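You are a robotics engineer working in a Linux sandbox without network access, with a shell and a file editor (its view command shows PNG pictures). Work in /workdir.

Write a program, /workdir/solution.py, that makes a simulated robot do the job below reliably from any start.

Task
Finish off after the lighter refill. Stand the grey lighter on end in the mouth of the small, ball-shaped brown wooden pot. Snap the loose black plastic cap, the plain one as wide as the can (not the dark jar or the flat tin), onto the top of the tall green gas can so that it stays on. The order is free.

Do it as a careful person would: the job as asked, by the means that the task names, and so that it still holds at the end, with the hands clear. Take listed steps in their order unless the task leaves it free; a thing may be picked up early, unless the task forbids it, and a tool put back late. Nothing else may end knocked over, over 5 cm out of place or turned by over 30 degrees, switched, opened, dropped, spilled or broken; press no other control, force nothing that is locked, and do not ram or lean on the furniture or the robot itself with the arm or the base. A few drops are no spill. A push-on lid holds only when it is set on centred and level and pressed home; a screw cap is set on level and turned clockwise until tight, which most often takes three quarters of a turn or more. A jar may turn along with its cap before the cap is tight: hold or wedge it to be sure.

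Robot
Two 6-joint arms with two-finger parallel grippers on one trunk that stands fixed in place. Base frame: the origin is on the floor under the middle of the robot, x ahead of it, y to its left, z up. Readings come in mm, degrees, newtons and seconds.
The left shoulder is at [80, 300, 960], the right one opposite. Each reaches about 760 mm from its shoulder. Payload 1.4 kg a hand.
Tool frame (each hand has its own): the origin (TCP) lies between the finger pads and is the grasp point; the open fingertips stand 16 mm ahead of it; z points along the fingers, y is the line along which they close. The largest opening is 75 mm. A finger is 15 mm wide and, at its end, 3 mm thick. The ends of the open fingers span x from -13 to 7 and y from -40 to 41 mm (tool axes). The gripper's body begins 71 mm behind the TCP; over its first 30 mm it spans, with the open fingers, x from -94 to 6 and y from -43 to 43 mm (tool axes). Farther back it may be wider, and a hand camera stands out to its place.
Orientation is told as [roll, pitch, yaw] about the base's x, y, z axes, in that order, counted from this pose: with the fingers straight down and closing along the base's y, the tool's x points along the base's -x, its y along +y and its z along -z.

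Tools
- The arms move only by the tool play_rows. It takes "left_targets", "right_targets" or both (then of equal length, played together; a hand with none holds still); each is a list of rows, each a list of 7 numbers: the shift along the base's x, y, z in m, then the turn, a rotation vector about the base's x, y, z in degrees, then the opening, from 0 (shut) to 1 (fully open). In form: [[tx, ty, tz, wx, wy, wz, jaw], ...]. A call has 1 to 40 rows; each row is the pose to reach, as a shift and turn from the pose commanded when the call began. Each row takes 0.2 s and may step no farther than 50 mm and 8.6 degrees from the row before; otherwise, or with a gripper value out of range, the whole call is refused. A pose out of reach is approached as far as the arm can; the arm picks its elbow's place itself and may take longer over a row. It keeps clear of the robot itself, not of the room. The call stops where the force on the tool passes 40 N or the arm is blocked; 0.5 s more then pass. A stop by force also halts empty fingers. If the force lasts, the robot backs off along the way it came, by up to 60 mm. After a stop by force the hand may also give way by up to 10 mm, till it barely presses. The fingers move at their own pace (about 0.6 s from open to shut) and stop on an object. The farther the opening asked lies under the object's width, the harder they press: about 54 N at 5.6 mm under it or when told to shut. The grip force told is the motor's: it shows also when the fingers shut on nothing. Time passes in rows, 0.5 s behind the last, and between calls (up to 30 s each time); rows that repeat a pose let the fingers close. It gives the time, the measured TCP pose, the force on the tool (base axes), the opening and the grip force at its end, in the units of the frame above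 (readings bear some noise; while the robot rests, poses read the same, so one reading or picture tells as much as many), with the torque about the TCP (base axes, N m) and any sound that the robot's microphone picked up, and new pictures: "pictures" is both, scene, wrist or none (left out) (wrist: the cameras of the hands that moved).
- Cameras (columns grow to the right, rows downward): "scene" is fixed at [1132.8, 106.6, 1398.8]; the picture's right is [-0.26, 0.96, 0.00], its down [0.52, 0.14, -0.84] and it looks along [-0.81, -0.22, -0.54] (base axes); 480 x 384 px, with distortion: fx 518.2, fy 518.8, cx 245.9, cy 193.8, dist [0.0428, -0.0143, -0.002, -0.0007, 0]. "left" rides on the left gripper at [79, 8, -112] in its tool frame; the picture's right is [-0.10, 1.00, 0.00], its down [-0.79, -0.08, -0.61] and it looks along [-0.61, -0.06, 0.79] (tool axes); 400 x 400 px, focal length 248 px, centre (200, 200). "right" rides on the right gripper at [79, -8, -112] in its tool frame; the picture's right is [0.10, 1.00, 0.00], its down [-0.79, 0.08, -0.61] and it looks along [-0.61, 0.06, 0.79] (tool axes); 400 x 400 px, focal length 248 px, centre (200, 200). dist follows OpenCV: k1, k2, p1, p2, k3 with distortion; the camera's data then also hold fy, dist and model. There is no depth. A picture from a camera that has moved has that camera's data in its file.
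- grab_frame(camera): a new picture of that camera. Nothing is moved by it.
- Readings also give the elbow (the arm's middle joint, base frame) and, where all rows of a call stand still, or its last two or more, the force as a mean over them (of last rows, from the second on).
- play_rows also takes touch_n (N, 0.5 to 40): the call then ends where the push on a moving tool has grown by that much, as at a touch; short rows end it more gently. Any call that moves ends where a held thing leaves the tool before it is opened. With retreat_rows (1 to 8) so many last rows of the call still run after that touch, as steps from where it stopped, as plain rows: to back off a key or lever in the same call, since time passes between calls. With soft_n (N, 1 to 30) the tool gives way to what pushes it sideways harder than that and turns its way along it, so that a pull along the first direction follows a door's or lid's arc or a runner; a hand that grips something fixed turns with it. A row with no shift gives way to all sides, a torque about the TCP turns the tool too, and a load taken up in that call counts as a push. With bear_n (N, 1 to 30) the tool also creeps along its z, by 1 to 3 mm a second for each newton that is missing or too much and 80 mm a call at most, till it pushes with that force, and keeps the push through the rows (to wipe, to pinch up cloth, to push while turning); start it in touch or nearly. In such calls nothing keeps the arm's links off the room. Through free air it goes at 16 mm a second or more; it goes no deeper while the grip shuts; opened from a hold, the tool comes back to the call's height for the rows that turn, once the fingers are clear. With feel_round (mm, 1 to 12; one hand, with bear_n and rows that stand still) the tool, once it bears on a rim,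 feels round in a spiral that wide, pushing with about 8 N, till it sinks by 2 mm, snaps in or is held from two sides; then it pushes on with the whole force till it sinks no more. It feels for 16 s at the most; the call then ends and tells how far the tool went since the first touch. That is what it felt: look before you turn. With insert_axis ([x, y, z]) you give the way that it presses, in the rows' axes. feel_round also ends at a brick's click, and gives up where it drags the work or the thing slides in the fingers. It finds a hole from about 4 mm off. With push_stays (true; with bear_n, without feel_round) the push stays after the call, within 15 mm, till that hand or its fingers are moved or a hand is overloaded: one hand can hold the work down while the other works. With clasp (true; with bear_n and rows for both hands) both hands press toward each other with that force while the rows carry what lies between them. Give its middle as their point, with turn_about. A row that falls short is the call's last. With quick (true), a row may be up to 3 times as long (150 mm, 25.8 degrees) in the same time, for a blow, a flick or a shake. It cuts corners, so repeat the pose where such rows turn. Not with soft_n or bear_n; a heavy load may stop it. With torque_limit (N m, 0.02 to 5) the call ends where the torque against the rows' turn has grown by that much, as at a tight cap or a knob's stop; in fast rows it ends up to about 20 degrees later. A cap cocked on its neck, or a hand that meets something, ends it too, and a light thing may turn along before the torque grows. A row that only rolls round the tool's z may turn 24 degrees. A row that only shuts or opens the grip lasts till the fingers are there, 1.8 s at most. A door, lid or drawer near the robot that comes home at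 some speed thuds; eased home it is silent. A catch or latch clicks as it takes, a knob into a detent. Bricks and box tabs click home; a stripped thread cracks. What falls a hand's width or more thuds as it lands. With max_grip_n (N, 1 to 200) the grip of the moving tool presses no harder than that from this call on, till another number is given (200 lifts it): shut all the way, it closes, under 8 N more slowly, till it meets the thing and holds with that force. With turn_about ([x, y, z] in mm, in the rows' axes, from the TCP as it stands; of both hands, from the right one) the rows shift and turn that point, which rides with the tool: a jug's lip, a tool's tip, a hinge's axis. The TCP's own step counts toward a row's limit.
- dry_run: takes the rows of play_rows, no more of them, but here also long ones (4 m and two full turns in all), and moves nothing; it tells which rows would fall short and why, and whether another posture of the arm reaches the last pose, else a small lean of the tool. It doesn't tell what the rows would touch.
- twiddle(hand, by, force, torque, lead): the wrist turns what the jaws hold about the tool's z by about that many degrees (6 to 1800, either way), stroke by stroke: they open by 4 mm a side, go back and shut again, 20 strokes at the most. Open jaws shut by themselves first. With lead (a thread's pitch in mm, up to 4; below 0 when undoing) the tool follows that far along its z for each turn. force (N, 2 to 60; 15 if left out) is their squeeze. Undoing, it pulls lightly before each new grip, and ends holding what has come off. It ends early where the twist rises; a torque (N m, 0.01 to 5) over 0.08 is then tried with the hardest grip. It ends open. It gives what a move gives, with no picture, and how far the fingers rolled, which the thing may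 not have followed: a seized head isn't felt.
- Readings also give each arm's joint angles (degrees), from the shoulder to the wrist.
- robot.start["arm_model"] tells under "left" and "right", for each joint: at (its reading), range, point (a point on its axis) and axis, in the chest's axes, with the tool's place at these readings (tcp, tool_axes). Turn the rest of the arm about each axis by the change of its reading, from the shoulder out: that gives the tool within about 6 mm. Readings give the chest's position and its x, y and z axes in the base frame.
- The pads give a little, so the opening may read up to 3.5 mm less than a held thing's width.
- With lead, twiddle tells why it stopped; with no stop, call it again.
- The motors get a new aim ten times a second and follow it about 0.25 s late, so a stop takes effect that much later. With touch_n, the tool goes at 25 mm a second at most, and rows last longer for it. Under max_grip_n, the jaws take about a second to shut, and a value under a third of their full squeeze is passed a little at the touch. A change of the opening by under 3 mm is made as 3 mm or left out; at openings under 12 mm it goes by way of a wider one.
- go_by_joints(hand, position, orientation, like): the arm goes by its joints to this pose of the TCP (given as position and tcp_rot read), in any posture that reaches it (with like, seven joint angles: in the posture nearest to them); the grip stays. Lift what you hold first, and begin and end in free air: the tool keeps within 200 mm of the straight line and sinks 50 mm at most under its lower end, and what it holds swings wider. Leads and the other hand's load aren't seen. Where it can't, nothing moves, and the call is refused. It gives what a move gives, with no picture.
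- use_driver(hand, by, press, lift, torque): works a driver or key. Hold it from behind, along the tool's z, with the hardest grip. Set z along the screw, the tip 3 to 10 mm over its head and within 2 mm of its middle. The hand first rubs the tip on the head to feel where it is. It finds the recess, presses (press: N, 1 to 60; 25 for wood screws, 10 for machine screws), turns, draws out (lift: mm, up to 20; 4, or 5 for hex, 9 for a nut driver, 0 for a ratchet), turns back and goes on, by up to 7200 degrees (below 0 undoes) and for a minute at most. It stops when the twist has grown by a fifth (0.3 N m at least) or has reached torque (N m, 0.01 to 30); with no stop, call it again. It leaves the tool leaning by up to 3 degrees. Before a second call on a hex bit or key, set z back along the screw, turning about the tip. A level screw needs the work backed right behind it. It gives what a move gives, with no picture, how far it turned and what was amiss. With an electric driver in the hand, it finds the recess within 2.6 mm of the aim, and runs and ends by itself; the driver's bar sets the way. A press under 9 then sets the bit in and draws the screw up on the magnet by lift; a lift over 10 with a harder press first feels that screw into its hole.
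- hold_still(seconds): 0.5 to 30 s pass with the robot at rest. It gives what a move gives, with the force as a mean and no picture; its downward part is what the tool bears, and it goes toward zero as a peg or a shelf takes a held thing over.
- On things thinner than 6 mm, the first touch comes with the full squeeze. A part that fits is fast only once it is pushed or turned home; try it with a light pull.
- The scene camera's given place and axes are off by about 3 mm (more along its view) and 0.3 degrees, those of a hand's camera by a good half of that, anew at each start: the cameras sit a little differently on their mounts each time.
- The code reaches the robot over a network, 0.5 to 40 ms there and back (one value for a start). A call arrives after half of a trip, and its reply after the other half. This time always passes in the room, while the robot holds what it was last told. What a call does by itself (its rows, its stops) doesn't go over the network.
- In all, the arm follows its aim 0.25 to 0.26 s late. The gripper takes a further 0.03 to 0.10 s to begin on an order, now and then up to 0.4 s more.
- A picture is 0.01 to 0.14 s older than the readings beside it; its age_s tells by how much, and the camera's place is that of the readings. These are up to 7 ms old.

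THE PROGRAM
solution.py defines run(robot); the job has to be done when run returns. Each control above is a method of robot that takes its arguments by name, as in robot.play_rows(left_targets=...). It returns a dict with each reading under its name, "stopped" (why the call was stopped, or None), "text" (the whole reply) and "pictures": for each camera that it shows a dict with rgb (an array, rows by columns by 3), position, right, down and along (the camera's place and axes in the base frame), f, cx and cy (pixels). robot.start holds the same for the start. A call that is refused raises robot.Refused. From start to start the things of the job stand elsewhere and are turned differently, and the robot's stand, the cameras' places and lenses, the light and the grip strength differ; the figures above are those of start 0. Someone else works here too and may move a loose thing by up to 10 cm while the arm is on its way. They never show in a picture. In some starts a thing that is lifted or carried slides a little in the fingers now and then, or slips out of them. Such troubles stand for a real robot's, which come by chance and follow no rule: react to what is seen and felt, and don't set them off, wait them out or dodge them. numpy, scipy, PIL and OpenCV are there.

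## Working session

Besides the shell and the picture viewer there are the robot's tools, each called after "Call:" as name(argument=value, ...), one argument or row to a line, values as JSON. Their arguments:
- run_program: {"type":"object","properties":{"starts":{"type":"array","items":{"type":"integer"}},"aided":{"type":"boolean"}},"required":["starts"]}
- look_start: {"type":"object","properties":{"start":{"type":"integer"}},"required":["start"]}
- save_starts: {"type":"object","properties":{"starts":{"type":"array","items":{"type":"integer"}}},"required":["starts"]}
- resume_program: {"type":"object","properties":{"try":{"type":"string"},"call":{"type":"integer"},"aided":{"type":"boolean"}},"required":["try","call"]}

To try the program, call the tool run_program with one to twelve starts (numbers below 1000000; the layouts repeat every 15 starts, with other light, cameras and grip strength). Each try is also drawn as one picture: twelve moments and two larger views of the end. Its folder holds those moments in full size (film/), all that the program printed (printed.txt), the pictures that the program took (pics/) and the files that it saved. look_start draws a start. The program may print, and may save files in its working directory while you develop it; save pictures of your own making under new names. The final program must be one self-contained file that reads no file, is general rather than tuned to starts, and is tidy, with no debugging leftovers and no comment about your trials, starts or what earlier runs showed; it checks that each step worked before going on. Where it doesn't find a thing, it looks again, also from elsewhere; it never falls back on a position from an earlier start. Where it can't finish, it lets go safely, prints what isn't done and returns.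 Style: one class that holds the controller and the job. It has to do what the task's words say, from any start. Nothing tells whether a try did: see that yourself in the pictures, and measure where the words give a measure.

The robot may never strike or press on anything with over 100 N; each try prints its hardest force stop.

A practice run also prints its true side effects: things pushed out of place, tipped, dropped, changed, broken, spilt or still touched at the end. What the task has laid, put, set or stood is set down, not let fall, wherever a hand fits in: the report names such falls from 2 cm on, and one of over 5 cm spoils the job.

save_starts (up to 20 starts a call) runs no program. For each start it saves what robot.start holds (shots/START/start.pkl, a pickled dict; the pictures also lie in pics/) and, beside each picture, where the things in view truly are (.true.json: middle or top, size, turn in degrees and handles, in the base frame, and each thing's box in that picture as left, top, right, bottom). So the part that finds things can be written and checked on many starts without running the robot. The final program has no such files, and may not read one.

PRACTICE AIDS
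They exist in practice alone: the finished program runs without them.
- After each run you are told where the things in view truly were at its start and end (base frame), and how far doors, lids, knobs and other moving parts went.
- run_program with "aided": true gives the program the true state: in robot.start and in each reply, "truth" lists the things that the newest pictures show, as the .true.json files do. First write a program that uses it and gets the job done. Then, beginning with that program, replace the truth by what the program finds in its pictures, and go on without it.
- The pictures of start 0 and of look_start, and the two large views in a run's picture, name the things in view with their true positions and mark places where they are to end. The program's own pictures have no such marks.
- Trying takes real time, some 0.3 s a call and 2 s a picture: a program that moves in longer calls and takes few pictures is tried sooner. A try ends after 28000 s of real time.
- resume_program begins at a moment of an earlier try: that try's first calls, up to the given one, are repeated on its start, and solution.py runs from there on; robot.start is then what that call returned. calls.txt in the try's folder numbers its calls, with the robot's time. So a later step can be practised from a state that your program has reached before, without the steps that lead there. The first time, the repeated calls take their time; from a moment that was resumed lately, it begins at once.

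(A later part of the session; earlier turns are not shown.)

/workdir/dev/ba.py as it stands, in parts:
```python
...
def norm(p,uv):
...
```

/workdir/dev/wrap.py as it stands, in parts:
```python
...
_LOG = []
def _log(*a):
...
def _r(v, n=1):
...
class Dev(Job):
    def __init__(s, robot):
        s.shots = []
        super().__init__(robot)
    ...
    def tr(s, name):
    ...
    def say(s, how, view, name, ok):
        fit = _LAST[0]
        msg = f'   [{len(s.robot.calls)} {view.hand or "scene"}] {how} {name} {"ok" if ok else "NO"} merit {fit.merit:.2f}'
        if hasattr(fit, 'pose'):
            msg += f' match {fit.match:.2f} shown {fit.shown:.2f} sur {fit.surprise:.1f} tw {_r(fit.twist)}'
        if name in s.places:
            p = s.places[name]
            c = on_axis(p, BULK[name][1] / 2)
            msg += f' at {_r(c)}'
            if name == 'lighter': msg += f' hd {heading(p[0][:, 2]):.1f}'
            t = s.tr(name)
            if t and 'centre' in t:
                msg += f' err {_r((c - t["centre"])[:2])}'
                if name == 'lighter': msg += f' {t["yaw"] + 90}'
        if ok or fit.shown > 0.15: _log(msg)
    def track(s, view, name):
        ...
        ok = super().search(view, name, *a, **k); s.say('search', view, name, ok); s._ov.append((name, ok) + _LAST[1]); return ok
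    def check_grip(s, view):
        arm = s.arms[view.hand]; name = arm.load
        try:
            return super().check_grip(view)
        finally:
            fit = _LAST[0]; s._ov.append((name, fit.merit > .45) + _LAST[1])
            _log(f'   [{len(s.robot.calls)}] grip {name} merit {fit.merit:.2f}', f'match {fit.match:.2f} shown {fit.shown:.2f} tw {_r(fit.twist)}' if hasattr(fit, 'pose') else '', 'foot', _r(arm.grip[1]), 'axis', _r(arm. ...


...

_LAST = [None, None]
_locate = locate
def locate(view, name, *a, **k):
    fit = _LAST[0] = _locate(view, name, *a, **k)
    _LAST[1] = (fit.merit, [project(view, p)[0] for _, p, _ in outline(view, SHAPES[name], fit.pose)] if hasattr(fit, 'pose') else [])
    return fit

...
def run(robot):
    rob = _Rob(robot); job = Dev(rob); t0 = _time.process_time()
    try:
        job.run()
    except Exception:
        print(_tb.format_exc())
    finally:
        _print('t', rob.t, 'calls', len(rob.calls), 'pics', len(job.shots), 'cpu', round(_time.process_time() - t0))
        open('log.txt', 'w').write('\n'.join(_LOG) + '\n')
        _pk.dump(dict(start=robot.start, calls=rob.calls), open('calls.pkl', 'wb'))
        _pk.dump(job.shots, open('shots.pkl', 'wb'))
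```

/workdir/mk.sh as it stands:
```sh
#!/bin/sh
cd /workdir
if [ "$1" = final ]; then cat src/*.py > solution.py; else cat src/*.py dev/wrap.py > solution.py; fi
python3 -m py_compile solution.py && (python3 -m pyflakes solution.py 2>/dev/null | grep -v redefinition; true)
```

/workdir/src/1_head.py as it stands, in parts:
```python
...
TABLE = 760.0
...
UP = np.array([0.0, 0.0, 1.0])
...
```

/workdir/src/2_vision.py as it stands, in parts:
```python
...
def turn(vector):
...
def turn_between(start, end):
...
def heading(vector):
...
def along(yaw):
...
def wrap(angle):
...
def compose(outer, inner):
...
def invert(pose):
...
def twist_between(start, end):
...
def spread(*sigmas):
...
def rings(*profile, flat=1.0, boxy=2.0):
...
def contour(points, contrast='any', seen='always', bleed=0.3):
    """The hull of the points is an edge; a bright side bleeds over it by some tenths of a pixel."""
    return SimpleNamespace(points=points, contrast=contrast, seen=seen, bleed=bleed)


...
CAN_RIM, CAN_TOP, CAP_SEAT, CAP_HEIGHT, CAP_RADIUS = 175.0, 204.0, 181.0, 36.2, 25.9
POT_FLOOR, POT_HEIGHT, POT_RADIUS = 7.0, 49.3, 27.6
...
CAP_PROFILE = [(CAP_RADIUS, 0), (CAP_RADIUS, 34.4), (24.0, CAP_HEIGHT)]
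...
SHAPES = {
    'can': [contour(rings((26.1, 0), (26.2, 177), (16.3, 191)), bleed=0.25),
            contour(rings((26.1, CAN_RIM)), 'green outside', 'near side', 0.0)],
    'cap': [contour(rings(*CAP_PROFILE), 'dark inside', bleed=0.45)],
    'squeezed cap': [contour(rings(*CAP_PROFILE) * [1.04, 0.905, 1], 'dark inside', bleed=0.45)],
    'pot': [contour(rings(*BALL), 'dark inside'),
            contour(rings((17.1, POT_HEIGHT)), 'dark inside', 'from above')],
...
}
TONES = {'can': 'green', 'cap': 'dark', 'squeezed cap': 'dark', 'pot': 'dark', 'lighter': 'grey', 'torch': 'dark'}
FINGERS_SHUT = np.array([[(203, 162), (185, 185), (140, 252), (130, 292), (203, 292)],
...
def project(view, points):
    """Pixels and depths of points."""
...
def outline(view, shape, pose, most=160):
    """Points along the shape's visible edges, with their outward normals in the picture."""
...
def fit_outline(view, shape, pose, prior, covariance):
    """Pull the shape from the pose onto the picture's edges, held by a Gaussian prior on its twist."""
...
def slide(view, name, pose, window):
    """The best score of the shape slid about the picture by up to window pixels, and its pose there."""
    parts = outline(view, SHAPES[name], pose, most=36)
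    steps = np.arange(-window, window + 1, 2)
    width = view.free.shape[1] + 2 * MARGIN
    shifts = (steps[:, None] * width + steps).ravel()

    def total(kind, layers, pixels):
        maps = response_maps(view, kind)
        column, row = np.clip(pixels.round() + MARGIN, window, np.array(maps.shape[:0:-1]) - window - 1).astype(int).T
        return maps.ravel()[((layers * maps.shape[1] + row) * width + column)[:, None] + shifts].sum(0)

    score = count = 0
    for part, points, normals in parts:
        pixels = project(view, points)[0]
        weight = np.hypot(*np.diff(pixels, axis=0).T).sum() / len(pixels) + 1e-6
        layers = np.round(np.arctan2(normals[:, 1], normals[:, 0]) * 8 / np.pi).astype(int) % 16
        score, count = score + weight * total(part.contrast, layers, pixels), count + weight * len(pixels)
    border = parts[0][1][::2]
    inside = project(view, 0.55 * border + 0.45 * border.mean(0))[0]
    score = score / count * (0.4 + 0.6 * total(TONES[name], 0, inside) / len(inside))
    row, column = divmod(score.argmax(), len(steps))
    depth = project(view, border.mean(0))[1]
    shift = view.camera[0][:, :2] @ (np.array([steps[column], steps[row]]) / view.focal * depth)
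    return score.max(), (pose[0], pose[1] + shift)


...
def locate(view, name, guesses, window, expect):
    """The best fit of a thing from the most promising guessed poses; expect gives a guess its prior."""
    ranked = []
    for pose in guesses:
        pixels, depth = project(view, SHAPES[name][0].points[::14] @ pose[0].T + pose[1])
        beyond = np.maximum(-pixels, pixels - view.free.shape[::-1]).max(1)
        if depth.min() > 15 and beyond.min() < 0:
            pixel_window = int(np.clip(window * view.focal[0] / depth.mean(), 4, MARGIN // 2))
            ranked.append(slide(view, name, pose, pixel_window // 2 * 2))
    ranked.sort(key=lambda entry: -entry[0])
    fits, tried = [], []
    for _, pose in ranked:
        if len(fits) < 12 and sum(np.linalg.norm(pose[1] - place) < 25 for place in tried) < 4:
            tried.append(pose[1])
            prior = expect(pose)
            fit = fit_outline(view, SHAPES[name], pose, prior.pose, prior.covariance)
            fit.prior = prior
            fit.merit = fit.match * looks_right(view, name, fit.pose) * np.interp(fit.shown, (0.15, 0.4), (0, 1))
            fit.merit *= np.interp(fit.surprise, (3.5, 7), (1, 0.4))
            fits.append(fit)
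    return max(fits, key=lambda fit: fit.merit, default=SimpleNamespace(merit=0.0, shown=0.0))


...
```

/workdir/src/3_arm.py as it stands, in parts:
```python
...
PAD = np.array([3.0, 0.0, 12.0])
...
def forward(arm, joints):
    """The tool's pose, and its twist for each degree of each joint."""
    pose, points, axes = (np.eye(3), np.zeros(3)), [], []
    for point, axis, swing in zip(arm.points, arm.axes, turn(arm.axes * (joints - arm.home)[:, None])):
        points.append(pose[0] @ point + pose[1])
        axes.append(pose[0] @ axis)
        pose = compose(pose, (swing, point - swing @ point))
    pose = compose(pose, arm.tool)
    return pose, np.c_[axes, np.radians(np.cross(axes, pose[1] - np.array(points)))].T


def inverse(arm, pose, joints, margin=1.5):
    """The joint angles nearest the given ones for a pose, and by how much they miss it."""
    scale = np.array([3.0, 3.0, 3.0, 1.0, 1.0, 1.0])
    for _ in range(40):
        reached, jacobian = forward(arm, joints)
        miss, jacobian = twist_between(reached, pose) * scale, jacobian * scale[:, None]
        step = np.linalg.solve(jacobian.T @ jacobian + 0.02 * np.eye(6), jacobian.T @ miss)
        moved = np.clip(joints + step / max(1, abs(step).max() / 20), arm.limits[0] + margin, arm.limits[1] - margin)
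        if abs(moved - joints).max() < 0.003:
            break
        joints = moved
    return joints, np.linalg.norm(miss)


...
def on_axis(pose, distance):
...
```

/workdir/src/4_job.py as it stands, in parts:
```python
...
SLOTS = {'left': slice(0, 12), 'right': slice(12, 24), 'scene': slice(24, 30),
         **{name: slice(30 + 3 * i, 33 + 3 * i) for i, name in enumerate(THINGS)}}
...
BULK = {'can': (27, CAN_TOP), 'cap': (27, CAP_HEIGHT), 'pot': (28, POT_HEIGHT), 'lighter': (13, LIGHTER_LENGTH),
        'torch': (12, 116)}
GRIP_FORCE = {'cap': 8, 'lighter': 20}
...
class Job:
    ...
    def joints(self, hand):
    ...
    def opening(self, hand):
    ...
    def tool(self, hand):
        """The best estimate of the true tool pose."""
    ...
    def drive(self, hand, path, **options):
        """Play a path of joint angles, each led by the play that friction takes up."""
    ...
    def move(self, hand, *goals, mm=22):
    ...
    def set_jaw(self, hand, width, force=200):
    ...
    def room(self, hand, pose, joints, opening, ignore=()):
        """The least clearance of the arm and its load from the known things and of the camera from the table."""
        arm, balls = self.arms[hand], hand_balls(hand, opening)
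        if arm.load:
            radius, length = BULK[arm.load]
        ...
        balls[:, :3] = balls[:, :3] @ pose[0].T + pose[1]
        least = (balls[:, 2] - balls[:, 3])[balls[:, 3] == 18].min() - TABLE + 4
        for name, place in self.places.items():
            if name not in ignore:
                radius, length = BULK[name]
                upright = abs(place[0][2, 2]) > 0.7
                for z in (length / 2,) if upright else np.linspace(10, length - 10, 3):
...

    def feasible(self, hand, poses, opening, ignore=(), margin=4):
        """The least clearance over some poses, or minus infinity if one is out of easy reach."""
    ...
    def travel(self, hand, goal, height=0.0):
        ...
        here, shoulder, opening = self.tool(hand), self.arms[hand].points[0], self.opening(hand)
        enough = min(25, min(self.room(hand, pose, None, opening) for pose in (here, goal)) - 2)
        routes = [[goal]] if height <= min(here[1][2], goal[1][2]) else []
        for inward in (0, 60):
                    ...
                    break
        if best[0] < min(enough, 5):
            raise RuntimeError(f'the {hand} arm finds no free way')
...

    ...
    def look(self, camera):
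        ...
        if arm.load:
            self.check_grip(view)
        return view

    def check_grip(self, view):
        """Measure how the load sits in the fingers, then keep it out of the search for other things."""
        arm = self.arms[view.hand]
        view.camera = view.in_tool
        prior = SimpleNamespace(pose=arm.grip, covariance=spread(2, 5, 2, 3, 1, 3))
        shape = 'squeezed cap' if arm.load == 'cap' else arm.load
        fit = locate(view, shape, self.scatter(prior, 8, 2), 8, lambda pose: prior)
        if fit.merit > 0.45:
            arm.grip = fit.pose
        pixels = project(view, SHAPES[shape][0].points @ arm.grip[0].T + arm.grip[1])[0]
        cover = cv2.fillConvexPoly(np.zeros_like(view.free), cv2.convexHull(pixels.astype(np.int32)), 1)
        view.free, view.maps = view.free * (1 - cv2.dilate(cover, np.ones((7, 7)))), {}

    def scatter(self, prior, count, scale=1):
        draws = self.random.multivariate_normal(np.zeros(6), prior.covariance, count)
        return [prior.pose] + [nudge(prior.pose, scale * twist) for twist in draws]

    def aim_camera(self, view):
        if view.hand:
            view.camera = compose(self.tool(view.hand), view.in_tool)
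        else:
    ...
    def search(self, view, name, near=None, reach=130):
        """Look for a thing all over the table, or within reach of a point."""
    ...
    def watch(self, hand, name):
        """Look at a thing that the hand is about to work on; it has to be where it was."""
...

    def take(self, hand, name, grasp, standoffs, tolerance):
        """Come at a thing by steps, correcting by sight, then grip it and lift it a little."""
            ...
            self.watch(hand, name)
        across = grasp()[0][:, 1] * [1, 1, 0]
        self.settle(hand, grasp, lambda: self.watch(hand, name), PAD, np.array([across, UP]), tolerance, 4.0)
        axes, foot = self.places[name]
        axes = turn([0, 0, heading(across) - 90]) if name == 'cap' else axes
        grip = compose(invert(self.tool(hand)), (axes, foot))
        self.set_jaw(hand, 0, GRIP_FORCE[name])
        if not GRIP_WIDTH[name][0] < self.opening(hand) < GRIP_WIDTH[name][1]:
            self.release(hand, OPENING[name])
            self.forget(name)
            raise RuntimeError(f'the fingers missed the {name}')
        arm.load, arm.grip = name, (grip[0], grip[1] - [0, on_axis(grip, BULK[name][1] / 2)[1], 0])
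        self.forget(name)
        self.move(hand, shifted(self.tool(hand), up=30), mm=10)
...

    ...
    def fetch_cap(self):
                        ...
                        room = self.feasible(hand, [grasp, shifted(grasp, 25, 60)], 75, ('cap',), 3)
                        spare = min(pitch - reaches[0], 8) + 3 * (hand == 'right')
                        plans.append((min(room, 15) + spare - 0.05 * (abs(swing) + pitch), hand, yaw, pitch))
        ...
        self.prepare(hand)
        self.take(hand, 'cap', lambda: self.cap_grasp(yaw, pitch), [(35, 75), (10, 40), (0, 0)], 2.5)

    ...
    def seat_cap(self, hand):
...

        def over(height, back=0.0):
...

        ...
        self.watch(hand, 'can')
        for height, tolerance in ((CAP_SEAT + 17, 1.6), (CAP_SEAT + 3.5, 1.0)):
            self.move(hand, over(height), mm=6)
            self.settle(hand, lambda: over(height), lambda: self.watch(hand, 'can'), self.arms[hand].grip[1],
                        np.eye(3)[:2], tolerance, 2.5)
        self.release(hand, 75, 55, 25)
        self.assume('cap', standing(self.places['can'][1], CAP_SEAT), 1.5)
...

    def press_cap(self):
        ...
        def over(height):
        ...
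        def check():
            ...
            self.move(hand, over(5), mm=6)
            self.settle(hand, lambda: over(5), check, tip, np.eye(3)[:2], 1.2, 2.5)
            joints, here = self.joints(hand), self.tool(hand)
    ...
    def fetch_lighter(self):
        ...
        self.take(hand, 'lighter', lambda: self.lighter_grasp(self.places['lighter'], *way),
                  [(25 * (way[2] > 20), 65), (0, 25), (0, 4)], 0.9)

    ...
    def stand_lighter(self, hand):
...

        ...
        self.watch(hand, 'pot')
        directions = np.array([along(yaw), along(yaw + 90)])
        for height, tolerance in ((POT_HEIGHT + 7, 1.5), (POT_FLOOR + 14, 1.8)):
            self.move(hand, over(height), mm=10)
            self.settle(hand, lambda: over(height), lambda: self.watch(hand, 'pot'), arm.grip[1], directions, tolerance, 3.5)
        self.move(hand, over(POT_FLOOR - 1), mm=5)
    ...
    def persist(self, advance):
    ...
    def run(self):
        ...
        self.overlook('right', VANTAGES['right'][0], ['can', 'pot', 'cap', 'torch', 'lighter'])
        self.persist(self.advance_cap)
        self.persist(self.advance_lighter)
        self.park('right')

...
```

```bash
cd /workdir; cat > dev/ed.py <<'EOF'
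V='/workdir/src/2_vision.py'; J='/workdir/src/4_job.py'; A='/workdir/src/3_arm.py'; W='/workdir/dev/wrap.py'; H='/workdir/src/1_head.py'
def sub(f,a,b,n=1):
    s=open(f).read(); assert a in s,(f,a); open(f,'w').write(s.replace(a,b) if n==0 else s.replace(a,b,n))
def method(name,new,f=J,indent='    '):
    """replace a def by new text"""
    import re
    s=open(f).read(); m=re.search(r'^%sdef %s\(.*?(?=^\n(%s(def |#|@)|\n|\S)|\Z)'%(indent,name,indent),s,re.S|re.M); assert m,name
    open(f,'w').write(s[:m.start()]+new.lstrip('\n')+s[m.end()+(0 if new.strip() else 1):])
EOF
cd dev; python3 - <<'EOF'
from ed import *
sub(V,"""    'squeezed cap': [contour(rings(*CAP_PROFILE) * [1.04, 0.905, 1], 'dark inside', bleed=0.45)],
""","")
sub(V,"'squeezed cap': 'dark', ","")
sub(V,"""    return SimpleNamespace(
        hand=hand,""","""    return SimpleNamespace(
        shapes=dict(SHAPES), hand=hand,""")
s=open(V).read()
s=s.replace("outline(view, SHAPES[name]","outline(view, view.shapes[name]").replace("fit_outline(view, SHAPES[name]","fit_outline(view, view.shapes[name]")
open(V,'w').write(s)
sub(W,"outline(view, SHAPES[name]","outline(view, view.shapes[name]",0)
sub(A,'''"""The tool's pose, and its twist for each degree of each joint."""''','''"""The tool's pose, its twist for each degree of each joint, and where the joints lie."""''')
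sub(A,"np.array(points)))].T","np.array(points)))].T, points")
sub(A,"reached, jacobian = forward","reached, jacobian, _ = forward")
method('check_grip','''
    def check_grip(self, view):
        """Measure how the load sits in the fingers, then keep it out of the search for other things."""
        arm = self.arms[view.hand]
        view.camera = view.in_tool
        if arm.load == 'cap':
            squeeze = min((self.opening(view.hand) + 1.5) / 54, 1)
            view.shapes['cap'] = [contour(rings(*CAP_PROFILE) * [1.4 - 0.4 * squeeze, squeeze, 1], 'dark inside', bleed=0.45)]
        steady = SimpleNamespace(pose=arm.seat, covariance=spread(0.3, 0.3, 0.3, 0.4, 0.4, 0.4))
        loose = SimpleNamespace(pose=arm.seat, covariance=spread(2, 5, 2, 5, 1, 5))
        fit = locate(view, arm.load, [arm.seat], 4, lambda pose: steady)
        slid = locate(view, arm.load, self.scatter(loose, 8, 2), 12, lambda pose: loose)
        if slid.merit > max(0.5, fit.merit + 0.15):
            fit, arm.seat = slid, slid.pose
        if fit.merit > 0.45:
            arm.grip = fit.pose
        pixels = project(view, view.shapes[arm.load][0].points @ arm.grip[0].T + arm.grip[1])[0]
        cover = cv2.fillConvexPoly(np.zeros_like(view.free), cv2.convexHull(pixels.astype(np.int32)), 1)
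        view.free, view.maps = view.free * (1 - cv2.dilate(cover, np.ones((7, 7)))), {}
''')
method('settle','''
    def settle(self, hand, aim, check, point, tolerances):
        """Bring a point of the tool to where aim() has it, within tolerances ahead, sideways and in height.

        The big joints stick and slip by a millimetre or two, so the wrist alone makes the last steps.
        """
        for attempt in range(9):
            check()
            goal, here = aim(), self.tool(hand)
            scale = turn([0, 0, 90 - heading(goal[0][:, 1])]) / np.array(tolerances)[:, None]
            miss = scale @ (goal[0] @ point + goal[1] - here[0] @ point - here[1])
            askew = np.linalg.norm(turn_between(here[0], goal[0])) > 4
            if np.linalg.norm(miss) < 1 + 0.08 * attempt and not askew:
                return
            wrist = forward(self.arms[hand], self.joints(hand))[1][:, 3:5]
            effect = scale @ (wrist[3:] + np.radians(np.cross(wrist[:3].T, here[0] @ point)).T)
            step = np.linalg.lstsq(effect, miss, rcond=None)[0]
            if askew or abs(step).max() > 2 or np.linalg.norm(miss - effect @ step) > 0.8 + 0.08 * attempt:
                self.move(hand, goal, mm=8)
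            else:
                step = np.sign(step) * np.maximum(abs(step) - 0.1, 0)
                self.drive(hand, [self.joints(hand) + np.r_[0, 0, 0, step, 0]])
        raise RuntimeError(f'the {hand} hand does not settle')
''')
sub(J,"""        least = (balls[:, 2] - balls[:, 3])[balls[:, 3] == 18].min() - TABLE + 4
""","""        least = (balls[:, 2] - balls[:, 3])[balls[:, 3] == 18].min() - TABLE + 4
        elbow, wrist = forward(arm, joints + self.state[SLOTS[hand]][:6])[2][2:4]
        balls = np.r_[balls, np.c_[np.linspace(elbow, wrist, 8), np.full(8, 42)]]
""")
sub(J,"""        enough = min(25, min(self.room(hand, pose, None, opening) for pose in (here, goal)) - 2)
""","""        ends = self.room(hand, here, self.joints(hand), opening), self.feasible(hand, [goal], opening, margin=1.5)
        enough = min(25, min(ends) - 2)
""")
sub(J,"if best[0] < min(enough, 5):","if best[1] is None or best[0] < min(enough, 5):")
sub(J,"""        across = grasp()[0][:, 1] * [1, 1, 0]
        self.settle(hand, grasp, lambda: self.watch(hand, name), PAD, np.array([across, UP]), tolerance, 4.0)
""","""        self.settle(hand, grasp, lambda: self.watch(hand, name), PAD, tolerances)
""")
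sub(J,"standoffs, tolerance):","standoffs, tolerances):")
sub(J,"heading(across) - 90","heading(grasp()[0][:, 1]) - 90")
sub(J,"""        grip = compose(invert(self.tool(hand)), (axes, foot))
        self.set_jaw(hand, 0, GRIP_FORCE[name])
""","""        self.set_jaw(hand, 0, GRIP_FORCE[name])
        grip = compose(invert(self.tool(hand)), (axes, foot))
""")
sub(J,"""        arm.load, arm.grip = name, (grip[0], grip[1] - [0, on_axis(grip, BULK[name][1] / 2)[1], 0])
""","""        arm.load = name
        arm.grip = arm.seat = grip[0], grip[1] - [0, on_axis(grip, BULK[name][1] / 2)[1], 0]
""")
sub(J,"(0, 0)], 2.5)","(0, 0)], (3, 3, 3))")
sub(J,"(0, 4)], 0.9)","(0, 4)], (4, 2, 1))")
sub(J,"""        for height, tolerance in ((CAP_SEAT + 17, 1.6), (CAP_SEAT + 3.5, 1.0)):
            self.move(hand, over(height), mm=6)
            self.settle(hand, lambda: over(height), lambda: self.watch(hand, 'can'), self.arms[hand].grip[1],
                        np.eye(3)[:2], tolerance, 2.5)
""","""        for height, tolerances in ((CAP_SEAT + 20, (2.5, 2, 5)), (CAP_SEAT + 9, (1.5, 1.2, 3))):
            self.move(hand, over(height), mm=6)
            self.settle(hand, lambda: over(height), lambda: self.watch(hand, 'can'), self.arms[hand].grip[1], tolerances)
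""")
sub(J,"check, tip, np.eye(3)[:2], 1.2, 2.5)","check, tip, (2.5, 2, 2.5))")
sub(J,"""        directions = np.array([along(yaw), along(yaw + 90)])
        for height, tolerance in ((POT_HEIGHT + 7, 1.5), (POT_FLOOR + 14, 1.8)):""","""        for height in (POT_HEIGHT + 9, POT_FLOOR + 14):""")
sub(J,"arm.grip[1], directions, tolerance, 3.5)","arm.grip[1], (2, 1.5, 5))")
sub(J,"spare = min(pitch - reaches[0], 8) + 3 * (hand == 'right')","spare = min(pitch - reaches[0], 8) + 3 * (hand == 'left')")
sub(J,"""        self.persist(self.advance_cap)
        self.persist(self.advance_lighter)
""","""        if self.persist(self.advance_cap):
            self.persist(self.advance_lighter)
""")
sub(W,"""    def check_grip(s, view):""","""    def drive(s, hand, path, **k):
        j0 = s.joints(hand)
        try:
            return super().drive(hand, path, **k)
        finally:
            arm = s.arms[hand]
            _LOG[-1] += f' | miss {_r(twist_between(forward(arm, path[-1])[0], forward(arm, s.joints(hand))[0])[3:])}'
            s.moves.append((hand, j0, path[-1], s.joints(hand), len(path), k))
    def check_grip(s, view):""")
sub(W,"s.shots = []","s.shots = []; s.moves = []")
sub(W,"calls=rob.calls)","calls=rob.calls, moves=job.moves)")
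sub(W,"        if ok or fit.shown > 0.15: _log(msg)","        if (ok or fit.shown > 0.15) and (name != 'torch' or how == 'search'): _log(msg)")
sub(W,"""f'match {fit.match:.2f} shown {fit.shown:.2f} tw {_r(fit.twist)}' if hasattr(fit, 'pose') else '',""","""f'steady {_PREV[0].merit:.2f}', f'tw {_r(fit.twist)}' if hasattr(fit, 'pose') else '', 'SLID' if arm.seat is not seat else '',""")
sub(W,"arm = s.arms[view.hand]; name = arm.load","arm = s.arms[view.hand]; name = arm.load; seat = arm.seat")
sub(W,"_LAST = [None, None]","_LAST = [None, None]; _PREV = [None]")
sub(W,"    fit = _LAST[0] = _locate","    _PREV[0] = _LAST[0]\n    fit = _LAST[0] = _locate")
sub(W,"""'axis', _r(arm.grip[0][:, 2], 3))""","""'pitch', _r(np.degrees(np.arctan2(-arm.grip[0][0, 2], -arm.grip[0][2, 2]))), s.trs(name, compose(s.tool(view.hand), arm.grip)))
    def trs(s, name, p):
        t = s.tr(name)
        return f'err {_r(on_axis(p, BULK[name][1] / 2) - t["centre"])} true {t["centre"]} tilt {t["tilt"]}' if t else ''""")
sub(W,"msg += f' err {_r((c - t[\"centre\"])[:2])}'","msg += f' err {_r((c - t[\"centre\"])[:2])} true {t[\"centre\"]} tilt {t.get(\"tilt\")}'")
sub(W,"f' match {fit.match:.2f} shown {fit.shown:.2f} sur {fit.surprise:.1f} tw {_r(fit.twist)}'","f' m {fit.match:.2f} sh {fit.shown:.2f} sur {fit.surprise:.1f} tw {_r(fit.twist[3:])}'")
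EOF
cd ..; ./mk.sh
```

```text
(no output)
```

Call:
run_program(
  starts=[4],
  aided=true,
)

```text
start 4: the program ran to its end; ended at 61 s after 47 calls; force stops 0; side effects: none; picture: runs/014_start4/film.png
truly, at the start (base frame, mm): pocket lighter middle [478.0, 45.0, 768.0], turned -85.0 degrees; small wooden pot middle [501.0, -195.0, 784.0], turned -97.0 degrees; butane can middle [499.0, 113.0, 857.0], turned -75.0 degrees; square file middle [433.0, 267.0, 763.0], turned -65.0 degrees; mechanical pencil middle [499.0, 219.0, 764.0], turned -48.0 degrees; steel micro spatula middle [465.0, 155.0, 762.0], turned 6.0 degrees; stubby screwdriver middle [562.0, 221.0, 770.0], turned 14.0 degrees; ballpoint pen middle [566.0, 215.0, 765.0], turned -94.0 degrees; clipper lever middle [604.0, 291.0, 767.0], turned to -0.0 degrees (shut 0.0, open 360.0); nail clipper middle [605.0, 293.0, 765.0], turned -109.0 degrees; brass spacer middle [618.0, 331.0, 764.0], turned 16.0 degrees; thick filling nozzle middle [450.0, 78.0, 767.0], turned 0.0 degrees; chewing gum pack middle [617.0, 234.0, 764.0], turned -39.0 degrees; splitter lead middle [580.0, 142.0, 764.0]; splitter lead middle [588.0, 138.0, 764.0]; splitter socket middle [552.0, 97.0, 765.0], turned 82.0 degrees
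truly, at the end (base frame, mm): pocket lighter middle [478.0, 47.0, 768.0], turned -84.0 degrees; small wooden pot middle [501.0, -195.0, 784.0], turned -97.0 degrees; butane can middle [501.0, 115.0, 857.0], turned -75.0 degrees; can cap middle [501.0, 115.0, 959.0], turned 11.0 degrees; mechanical pencil middle [499.0, 219.0, 764.0], turned -48.0 degrees; stubby screwdriver middle [562.0, 221.0, 770.0], turned 14.0 degrees; ballpoint pen middle [566.0, 215.0, 765.0], turned -94.0 degrees; clipper lever middle [604.0, 291.0, 767.0], turned to -0.0 degrees (shut 0.0, open 360.0); nail clipper middle [605.0, 293.0, 765.0], turned -109.0 degrees; smoked box lid middle [682.0, 311.0, 863.0], turned to -0.0 degrees (shut 0.0, open 110.0); brass spacer middle [618.0, 331.0, 764.0], turned 16.0 degrees; chewing gum pack middle [617.0, 234.0, 764.0], turned -39.0 degrees; splitter lead middle [580.0, 142.0, 764.0]; splitter lead middle [588.0, 138.0, 764.0]; splitter socket middle [552.0, 97.0, 765.0], turned 82.0 degrees; smoked plastic box middle [682.0, 314.0, 810.0], turned -5.0 degrees
truly, parts that move: clipper lever turns from 0 (shut) to 360 (open) degrees: -0 at the start, -0 to -0 on the way, -0 at the end; valve stem slides from 0 (shut) to 2 (open) mm: -0 at the start, -0 to -0 on the way, -0 at the end; torch button slides from 0 (shut) to 2 (open) mm: -0 at the start, -0 to -0 on the way, -0 at the end; smoked box lid turns from 0 (shut) to 110 (open) degrees: -0 at the start, -0 to -0 on the way, -0 at the end
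setback: row 5 steps farther than a row can; nothing moved
setback: the right arm finds no free way
setback: the right arm finds no free way
t 61.3 calls 46 pics 20 cpu 10
```

```bash
cd /workdir; cat runs/014_start4/log.txt | sed -n '12,200p' | cut -c1-200; python3 dev/sh.py 014_start4 5 0.95 5-60
```

```text
== fetch_cap []
== find ['can']
== find ['cap']
== park ['right']
#4 t=9.3 play_rows right n=11  [381.5, -300.9, 1003.6] [-1.9, -5.1, 0.7] w 75.1 F [7.4, 1.0, 2.6]   | miss [-2.0, 0.1, 1.5]
== overlook ['left']
#5 t=12.1 play_rows left n=11  [398.4, 198.6, 1041.6] [0.0, -18.1, -25.0] w 75.1 F [-0.7, -0.5, -3.4]   | miss [-1.9, -1.9, 2.1]
   [6 left] track can ok merit 0.87 m 0.87 sh 1.00 sur 0.6 tw [3.1, -9.6, 6.4] at [497.5, 116.9, 862.4] err [-1.5, 3.9] true [499.0, 113.0, 857.0] tilt 0
   [6 left] track cap ok merit 0.73 m 0.73 sh 0.64 sur 0.8 tw [3.2, 3.0, -1.5] at [598.8, -48.2, 778.5] err [-1.2, 1.8] true [600.0, -50.0, 778.0] tilt 0
   [6 left] track pot ok merit 0.99 m 0.99 sh 1.00 sur 0.4 tw [1.1, -2.6, -1.3] at [499.8, -192.2, 785.0] err [-1.2, 2.8] true [501.0, -195.0, 784.0] tilt 0
   [6 left] track lighter ok merit 0.80 m 0.80 sh 1.00 sur 0.2 tw [0.4, -0.7, -1.1] at [477.4, 46.7, 767.3] hd 5.1 err [-0.6, 1.7] true [478.0, 45.0, 768.0] tilt 90 5.0
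== take ['left', 'cap']
#7 t=18.1 play_rows left n=24  [563.6, -32.7, 866.7] [-2.4, -40.3, -30.9] w 75.1 F [-12.0, 6.3, -0.4]   | miss [-1.4, -1.3, 0.4]
   [8 left] track cap ok merit 0.98 m 0.98 sh 1.00 sur 1.0 tw [2.4, -1.6, 3.2] at [599.4, -48.3, 778.5] err [-0.6, 1.7] true [600.0, -50.0, 778.0] tilt 0
   [8 left] track pot ok merit 0.59 m 0.96 sh 0.31 sur 0.6 tw [0.7, -0.0, 1.1] at [500.4, -192.6, 785.0] err [-0.6, 2.4] true [501.0, -195.0, 784.0] tilt 0
#9 t=19.5 play_rows left n=3  [590.2, -43.0, 834.6] [-3.1, -41.2, -29.9] w 75.1 F [-8.6, 6.4, -0.5]   | miss [1.3, 0.9, 1.7]
   [10 left] track cap ok merit 0.97 m 0.97 sh 1.00 sur 1.0 tw [-1.2, 0.5, -1.3] at [598.5, -47.7, 778.5] err [-1.5, 2.3] true [600.0, -50.0, 778.0] tilt 0
#11 t=20.9 play_rows left n=3  [594.9, -49.9, 791.3] [-2.6, -41.2, -29.9] w 75.1 F [-13.3, 8.8, 2.2]   | miss [0.1, -1.6, -0.7]
   [12 left] track cap ok merit 0.99 m 0.99 sh 1.00 sur 2.4 tw [-0.4, -4.1, -0.2] at [598.1, -47.7, 778.5] err [-1.9, 2.3] true [600.0, -50.0, 778.0] tilt 0
== settle ['left']
   [13 left] track cap ok merit 0.99 m 0.99 sh 1.00 sur 0.7 tw [-0.4, -0.2, -0.1] at [598.0, -47.6, 778.5] err [-2.0, 2.4] true [600.0, -50.0, 778.0] tilt 0
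#14 t=24.3 play_rows left n=3 {'max_grip_n': 8} [596.2, -51.1, 792.7] [-2.7, -41.6, -29.9] w 49.0 F [-6.7, 4.6, 1.1]   | miss [0.7, -0.7, 0.4]
#15 t=25.6 play_rows left n=4  [594.5, -50.0, 816.1] [-2.6, -41.0, -29.8] w 49.0 F [0.1, 0.8, -2.6]   | miss [-1.3, 1.1, -6.3]
   [16] grip cap merit 0.99 steady 0.99 tw [0.3, -0.3, -0.3, -0.8, -0.8, 0.0]  foot [14.8, -0.6, 24.2] pitch 40.2 err [-0.9, 2.3, 1.5] true [598.0, -48.0, 801.0] tilt 1
== seat_cap ['left']
== find ['can']
#17 t=31.6 play_rows left n=25  [427.9, 139.2, 1005.8] [-2.7, -41.8, -19.2] w 49.0 F [-5.0, 1.0, -2.3]   | miss [2.6, -1.6, 2.7]
   [18] grip cap merit 0.97 steady 0.96 tw [0.4, -0.1, -0.3, -0.8, -0.9, 0.8]  foot [15.0, -0.6, 24.6] pitch 40.4 err [-0.5, 4.4, -2.9] true [430.0, 138.0, 994.0] tilt 0
   [18 left] track can ok merit 0.87 m 0.87 sh 0.41 sur 0.4 tw [1.6, 0.9, -0.2] at [496.8, 115.9, 862.4] err [-2.2, 2.9] true [499.0, 113.0, 857.0] tilt 0
   [18 left] track pot ok merit 0.97 m 0.97 sh 0.84 sur 0.8 tw [-2.5, -0.1, -4.0] at [499.6, -192.1, 785.0] err [-1.4, 2.9] true [501.0, -195.0, 784.0] tilt 0
   [18 left] track lighter NO merit 0.36 m 0.76 sh 0.27 sur 0.6 tw [-0.7, 0.6, 0.9] at [477.4, 46.9, 767.3] hd 5.1 err [-0.6, 1.9] true [478.0, 45.0, 768.0] tilt 90 5.0
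#19 t=33.5 play_rows left n=5  [490.4, 116.9, 1007.4] [-2.7, -41.7, -19.6] w 49.0 F [-5.8, 1.7, -3.1]   | miss [3.2, -0.0, 3.2]
   [20] grip cap merit 0.92 steady 0.92 tw [0.3, -0.2, -0.2, -0.8, -0.7, 0.3]  foot [14.8, -0.5, 24.4] pitch 40.3 err [0.5, 3.6, -1.5] true [492.0, 116.0, 996.0] tilt 0
   [20 left] track can ok merit 0.79 m 0.79 sh 0.50 sur 0.4 tw [-0.1, 0.3, 0.6] at [497.8, 115.7, 862.4] err [-1.2, 2.7] true [499.0, 113.0, 857.0] tilt 0
#21 t=35.4 play_rows left n=3  [497.6, 111.7, 994.3] [-2.0, -41.6, -20.6] w 53.0 F [-1.3, 1.3, 1.4]   | miss [1.7, -1.8, 2.2]
== settle ['left']
   [22] grip cap merit 0.78 steady 0.78 tw [0.2, 0.1, -0.3, 0.4, -0.7, -1.2]  foot [15.3, -0.6, 24.1] pitch 40.0 err [-1.0, 1.2, -1.8] true [500.0, 113.0, 983.0] tilt 0
   [22 left] track can ok merit 0.78 m 0.78 sh 0.49 sur 1.1 tw [-0.6, -1.3, 0.5] at [497.7, 115.7, 862.4] err [-1.3, 2.7] true [499.0, 113.0, 857.0] tilt 0
#23 t=36.9 play_rows left n=3  [497.2, 112.6, 983.3] [-2.8, -41.4, -20.2] w 53.0 F [0.6, -1.1, 2.0]   | miss [1.6, 1.3, 1.0]
== settle ['left']
   [24] grip cap merit 0.94 steady 0.94 tw [0.0, 0.1, -0.0, 0.3, -0.6, -1.0]  foot [15.3, -0.6, 24.1] pitch 40.0 err [0.0, 4.0, -2.0] true [499.0, 112.0, 972.0] tilt 0
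   [24 left] track can ok merit 0.84 m 0.84 sh 0.49 sur 1.0 tw [0.7, 1.3, -0.1] at [497.7, 115.8, 862.4] err [-1.3, 2.8] true [499.0, 113.0, 857.0] tilt 0
== release ['left']
#25 t=38.5 play_rows left n=3 {'max_grip_n': 200} [497.0, 112.4, 981.8] [-2.9, -41.2, -19.9] w 75.1 F [-2.8, 1.1, 0.6]   | miss [0.1, -0.9, -0.9]
#26 t=40.2 play_rows left n=6  [448.4, 134.2, 1010.9] [-3.0, -41.9, -19.7] w 75.1 F [4.4, -2.4, 2.0]   | miss [1.6, 0.8, 3.8]
   [27 left] track can ok merit 0.71 m 0.71 sh 0.68 sur 0.5 tw [1.9, -0.6, -0.9] at [497.7, 115.8, 862.4] err [-1.3, 2.8] true [499.0, 113.0, 857.0] tilt 0
   [27 left] track cap ok merit 0.86 m 0.86 sh 1.00 sur 0.5 tw [-0.8, 0.5, -0.8] at [497.5, 115.9, 959.5] err [-1.5, 2.9] true [499.0, 113.0, 960.0] tilt 0
   [27 left] track pot ok merit 0.97 m 0.97 sh 0.62 sur 0.5 tw [-1.5, -0.7, -1.0] at [500.2, -192.4, 785.0] err [-0.8, 2.6] true [501.0, -195.0, 784.0] tilt 0
== press_cap []
#28 t=42.1 play_rows left n=4  [469.8, 124.0, 1020.8] [-1.6, -22.7, -20.9] w 75.1 F [-11.0, 4.5, -5.7]   | miss [-1.1, -0.5, -0.6]
   [29 left] track can ok merit 0.65 m 0.65 sh 0.90 sur 0.9 tw [-3.8, -0.9, 1.7] at [498.5, 115.2, 862.4] err [-0.5, 2.2] true [499.0, 113.0, 857.0] tilt 0
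   [29 left] track cap ok merit 0.78 m 0.78 sh 1.00 sur 0.6 tw [1.2, -0.7, -1.3] at [497.6, 115.9, 959.5] err [-1.4, 2.9] true [499.0, 113.0, 960.0] tilt 0
   [29 left] track pot ok merit 0.96 m 0.96 sh 1.00 sur 0.8 tw [0.7, -1.8, -3.4] at [499.9, -192.2, 785.0] err [-1.1, 2.8] true [501.0, -195.0, 784.0] tilt 0
   [29 left] track lighter ok merit 0.67 m 0.67 sh 0.80 sur 0.7 tw [0.2, -0.6, -0.1] at [477.9, 46.1, 767.3] hd 5.0 err [-0.1, 1.1] true [478.0, 45.0, 768.0] tilt 90 5.0
#30 t=43.9 play_rows left n=3 {'max_grip_n': 200} [470.1, 123.4, 1021.5] [-1.6, -22.8, -20.9] w 0.0 F [-4.7, 2.4, -2.2]   | miss [0.4, -0.2, 1.1]
#31 t=45.3 play_rows left n=3  [497.3, 109.2, 1014.1] [-1.7, -22.6, -20.8] w 0.0 F [3.8, -1.8, 1.9]   | miss [0.1, -1.5, 0.8]
   [32 left] track can ok merit 0.65 m 0.65 sh 0.77 sur 0.5 tw [-1.4, 0.2, 0.8] at [498.1, 115.2, 862.4] err [-0.9, 2.2] true [499.0, 113.0, 857.0] tilt 0
   [32 left] track cap ok merit 0.69 m 0.69 sh 0.92 sur 0.3 tw [0.2, -0.3, -0.2] at [497.7, 115.9, 959.5] err [-1.3, 2.9] true [499.0, 113.0, 960.0] tilt 0
   [32 left] track pot ok merit 0.98 m 0.98 sh 0.71 sur 0.8 tw [1.7, -5.0, -4.7] at [499.8, -192.3, 785.0] err [-1.2, 2.7] true [501.0, -195.0, 784.0] tilt 0
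   [32 left] track lighter NO merit 0.41 m 0.41 sh 0.50 sur 1.8 tw [-0.0, -0.8, 0.5] at [477.8, 46.2, 767.3] hd 5.0 err [-0.2, 1.2] true [478.0, 45.0, 768.0] tilt 90 5.0
#33 t=46.6 play_rows left n=3  [498.3, 111.4, 999.8] [-1.8, -22.5, -20.3] w 0.0 F [7.6, -2.8, 2.8]   | miss [1.3, 0.1, -0.2]
== settle ['left']
   [34 left] track can ok merit 0.65 m 0.65 sh 0.80 sur 1.3 tw [0.2, 2.4, 2.1] at [498.1, 115.4, 862.4] err [-0.9, 2.4] true [499.0, 113.0, 857.0] tilt 0
   [34 left] track cap ok merit 0.75 m 0.75 sh 0.85 sur 0.8 tw [0.4, 0.6, -0.0] at [497.7, 115.9, 959.5] err [-1.3, 2.9] true [499.0, 113.0, 960.0] tilt 0
   [34 left] track pot ok merit 0.98 m 0.98 sh 0.62 sur 0.6 tw [1.2, 0.3, 0.8] at [499.7, -192.1, 785.0] err [-1.3, 2.9] true [501.0, -195.0, 784.0] tilt 0
   [34 left] track lighter NO merit 0.33 m 0.33 sh 0.52 sur 1.9 tw [-0.1, 1.1, 0.7] at [477.7, 46.2, 767.3] hd 5.0 err [-0.3, 1.2] true [478.0, 45.0, 768.0] tilt 90 5.0 | miss [0.0, -0.0, -12.0]
!! setback: row 5 steps farther than a row can; nothing moved
== press_cap []
#35 t=48.6 play_rows left n=4  [471.7, 125.8, 1022.8] [-1.7, -23.2, -20.2] w 0.0 F [9.7, -5.0, 5.4]   | miss [1.5, 2.0, 1.6]
   [36 left] track can ok merit 0.68 m 0.68 sh 0.88 sur 0.7 tw [-1.9, 0.9, 1.7] at [497.9, 115.4, 862.4] err [-1.1, 2.4] true [499.0, 113.0, 857.0] tilt 0
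   [36 left] track cap ok merit 0.77 m 0.77 sh 0.83 sur 0.5 tw [0.3, -0.1, -1.0] at [497.7, 115.9, 959.5] err [-1.3, 2.9] true [499.0, 113.0, 960.0] tilt 0
   [36 left] track pot ok merit 0.97 m 0.97 sh 1.00 sur 0.4 tw [1.3, -1.6, -1.9] at [499.7, -192.1, 785.0] err [-1.3, 2.9] true [501.0, -195.0, 784.0] tilt 0
   [36 left] track lighter ok merit 0.70 m 0.70 sh 0.68 sur 0.6 tw [0.5, -0.2, -0.4] at [477.8, 46.1, 767.3] hd 4.8 err [-0.2, 1.1] true [478.0, 45.0, 768.0] tilt 90 5.0
#37 t=50.0 play_rows left n=3  [496.5, 112.9, 1013.3] [-1.6, -22.6, -20.5] w 0.0 F [-9.8, 4.4, -6.2]   | miss [-1.4, -0.6, -0.1]
   [38 left] track can ok merit 0.69 m 0.69 sh 0.78 sur 0.9 tw [-2.2, -1.2, 1.5] at [498.0, 115.3, 862.4] err [-1.0, 2.3] true [499.0, 113.0, 857.0] tilt 0
   [38 left] track cap ok merit 0.76 m 0.76 sh 0.90 sur 0.6 tw [-0.0, -0.6, 0.0] at [497.7, 115.9, 959.5] err [-1.3, 2.9] true [499.0, 113.0, 960.0] tilt 0
   [38 left] track pot ok merit 0.96 m 0.96 sh 0.63 sur 0.6 tw [-1.6, 0.0, -0.3] at [499.7, -192.0, 785.0] err [-1.3, 3.0] true [501.0, -195.0, 784.0] tilt 0
   [38 left] track lighter ok merit 0.75 m 0.75 sh 0.48 sur 1.1 tw [-0.3, 1.0, 1.4] at [477.9, 46.5, 767.3] hd 5.1 err [-0.1, 1.5] true [478.0, 45.0, 768.0] tilt 90 5.0
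#39 t=51.5 play_rows left n=3  [495.1, 110.2, 1000.5] [-1.9, -22.8, -20.9] w 0.0 F [-7.1, 2.8, -5.1]   | miss [-1.5, -0.8, -0.3]
== settle ['left']
   [40 left] track can ok merit 0.67 m 0.67 sh 0.81 sur 0.6 tw [-0.8, -1.0, 1.0] at [498.0, 115.4, 862.4] err [-1.0, 2.4] true [499.0, 113.0, 857.0] tilt 0
   [40 left] track cap ok merit 0.73 m 0.73 sh 0.84 sur 0.5 tw [0.4, -0.3, -0.8] at [497.7, 115.8, 959.5] err [-1.3, 2.8] true [499.0, 113.0, 960.0] tilt 0
   [40 left] track pot ok merit 0.98 m 0.98 sh 0.63 sur 0.4 tw [-0.1, -1.2, -1.3] at [499.7, -192.0, 785.0] err [-1.3, 3.0] true [501.0, -195.0, 784.0] tilt 0
   [40 left] track lighter ok merit 0.50 m 0.50 sh 0.43 sur 1.2 tw [-0.4, 1.0, 1.6] at [477.8, 46.8, 767.3] hd 5.4 err [-0.2, 1.8] true [478.0, 45.0, 768.0] tilt 90 5.0
#41 t=54.2 play_rows left n=9  [495.2, 109.4, 1017.1] [-2.1, -23.6, -20.8] w 0.0 F [-8.2, 3.3, -3.3]  snap | miss [0.0, -1.0, 4.5]
#42 t=55.1 play_rows left n=2  [470.1, 123.6, 1019.4] [-1.7, -22.2, -20.3] w 0.0 F [8.2, -2.9, 4.8]   | miss [1.2, 0.9, -1.2]
#43 t=56.7 play_rows left n=3 {'max_grip_n': 200} [470.1, 123.7, 1018.8] [-1.7, -22.2, -20.3] w 75.1 F [5.8, -3.2, 1.1]   | miss [0.2, 0.8, -0.6]
   [44 left] track can ok merit 0.69 m 0.69 sh 0.92 sur 2.2 tw [3.2, 4.8, 2.4] at [498.0, 115.6, 862.4] err [-3.0, 0.6] true [501.0, 115.0, 857.0] tilt 0
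   [44 left] track cap ok merit 0.73 m 0.73 sh 1.00 sur 1.3 tw [0.8, 0.7, -1.9] at [497.7, 116.0, 959.5] err [-3.3, 1.0] true [501.0, 115.0, 959.0] tilt 0
   [44 left] track pot ok merit 0.96 m 0.96 sh 1.00 sur 1.5 tw [-2.0, -2.4, 0.0] at [499.5, -192.0, 785.0] err [-1.5, 3.0] true [501.0, -195.0, 784.0] tilt 0
   [44 left] track lighter ok merit 0.72 m 0.72 sh 0.84 sur 2.2 tw [-1.8, -0.6, -0.2] at [477.4, 46.9, 767.3] hd 5.5 err [-0.6, -0.1] true [478.0, 47.0, 768.0] tilt 90 6.0
== park ['left']
#45 t=59.3 play_rows left n=9  [382.4, 301.2, 1001.1] [-1.1, -5.8, 2.1] w 75.1 F [1.0, 0.4, -0.5]   | miss [-1.0, 0.8, 0.3]
== fetch_lighter []
== find ['lighter']
== plan_lay ['right']
== overlook ['right']
!! setback: the right arm finds no free way
== fetch_lighter []
== find ['lighter']
== plan_lay ['right']
== overlook ['right']
!! setback: the right arm finds no free way
== park ['right']
#46 t=61.3 play_rows right n=1  [384.8, -300.7, 1001.3] [-1.5, -5.1, 0.6] w 75.1 F [-5.6, 0.0, -2.3]   | miss [2.3, -0.1, -0.9]
```

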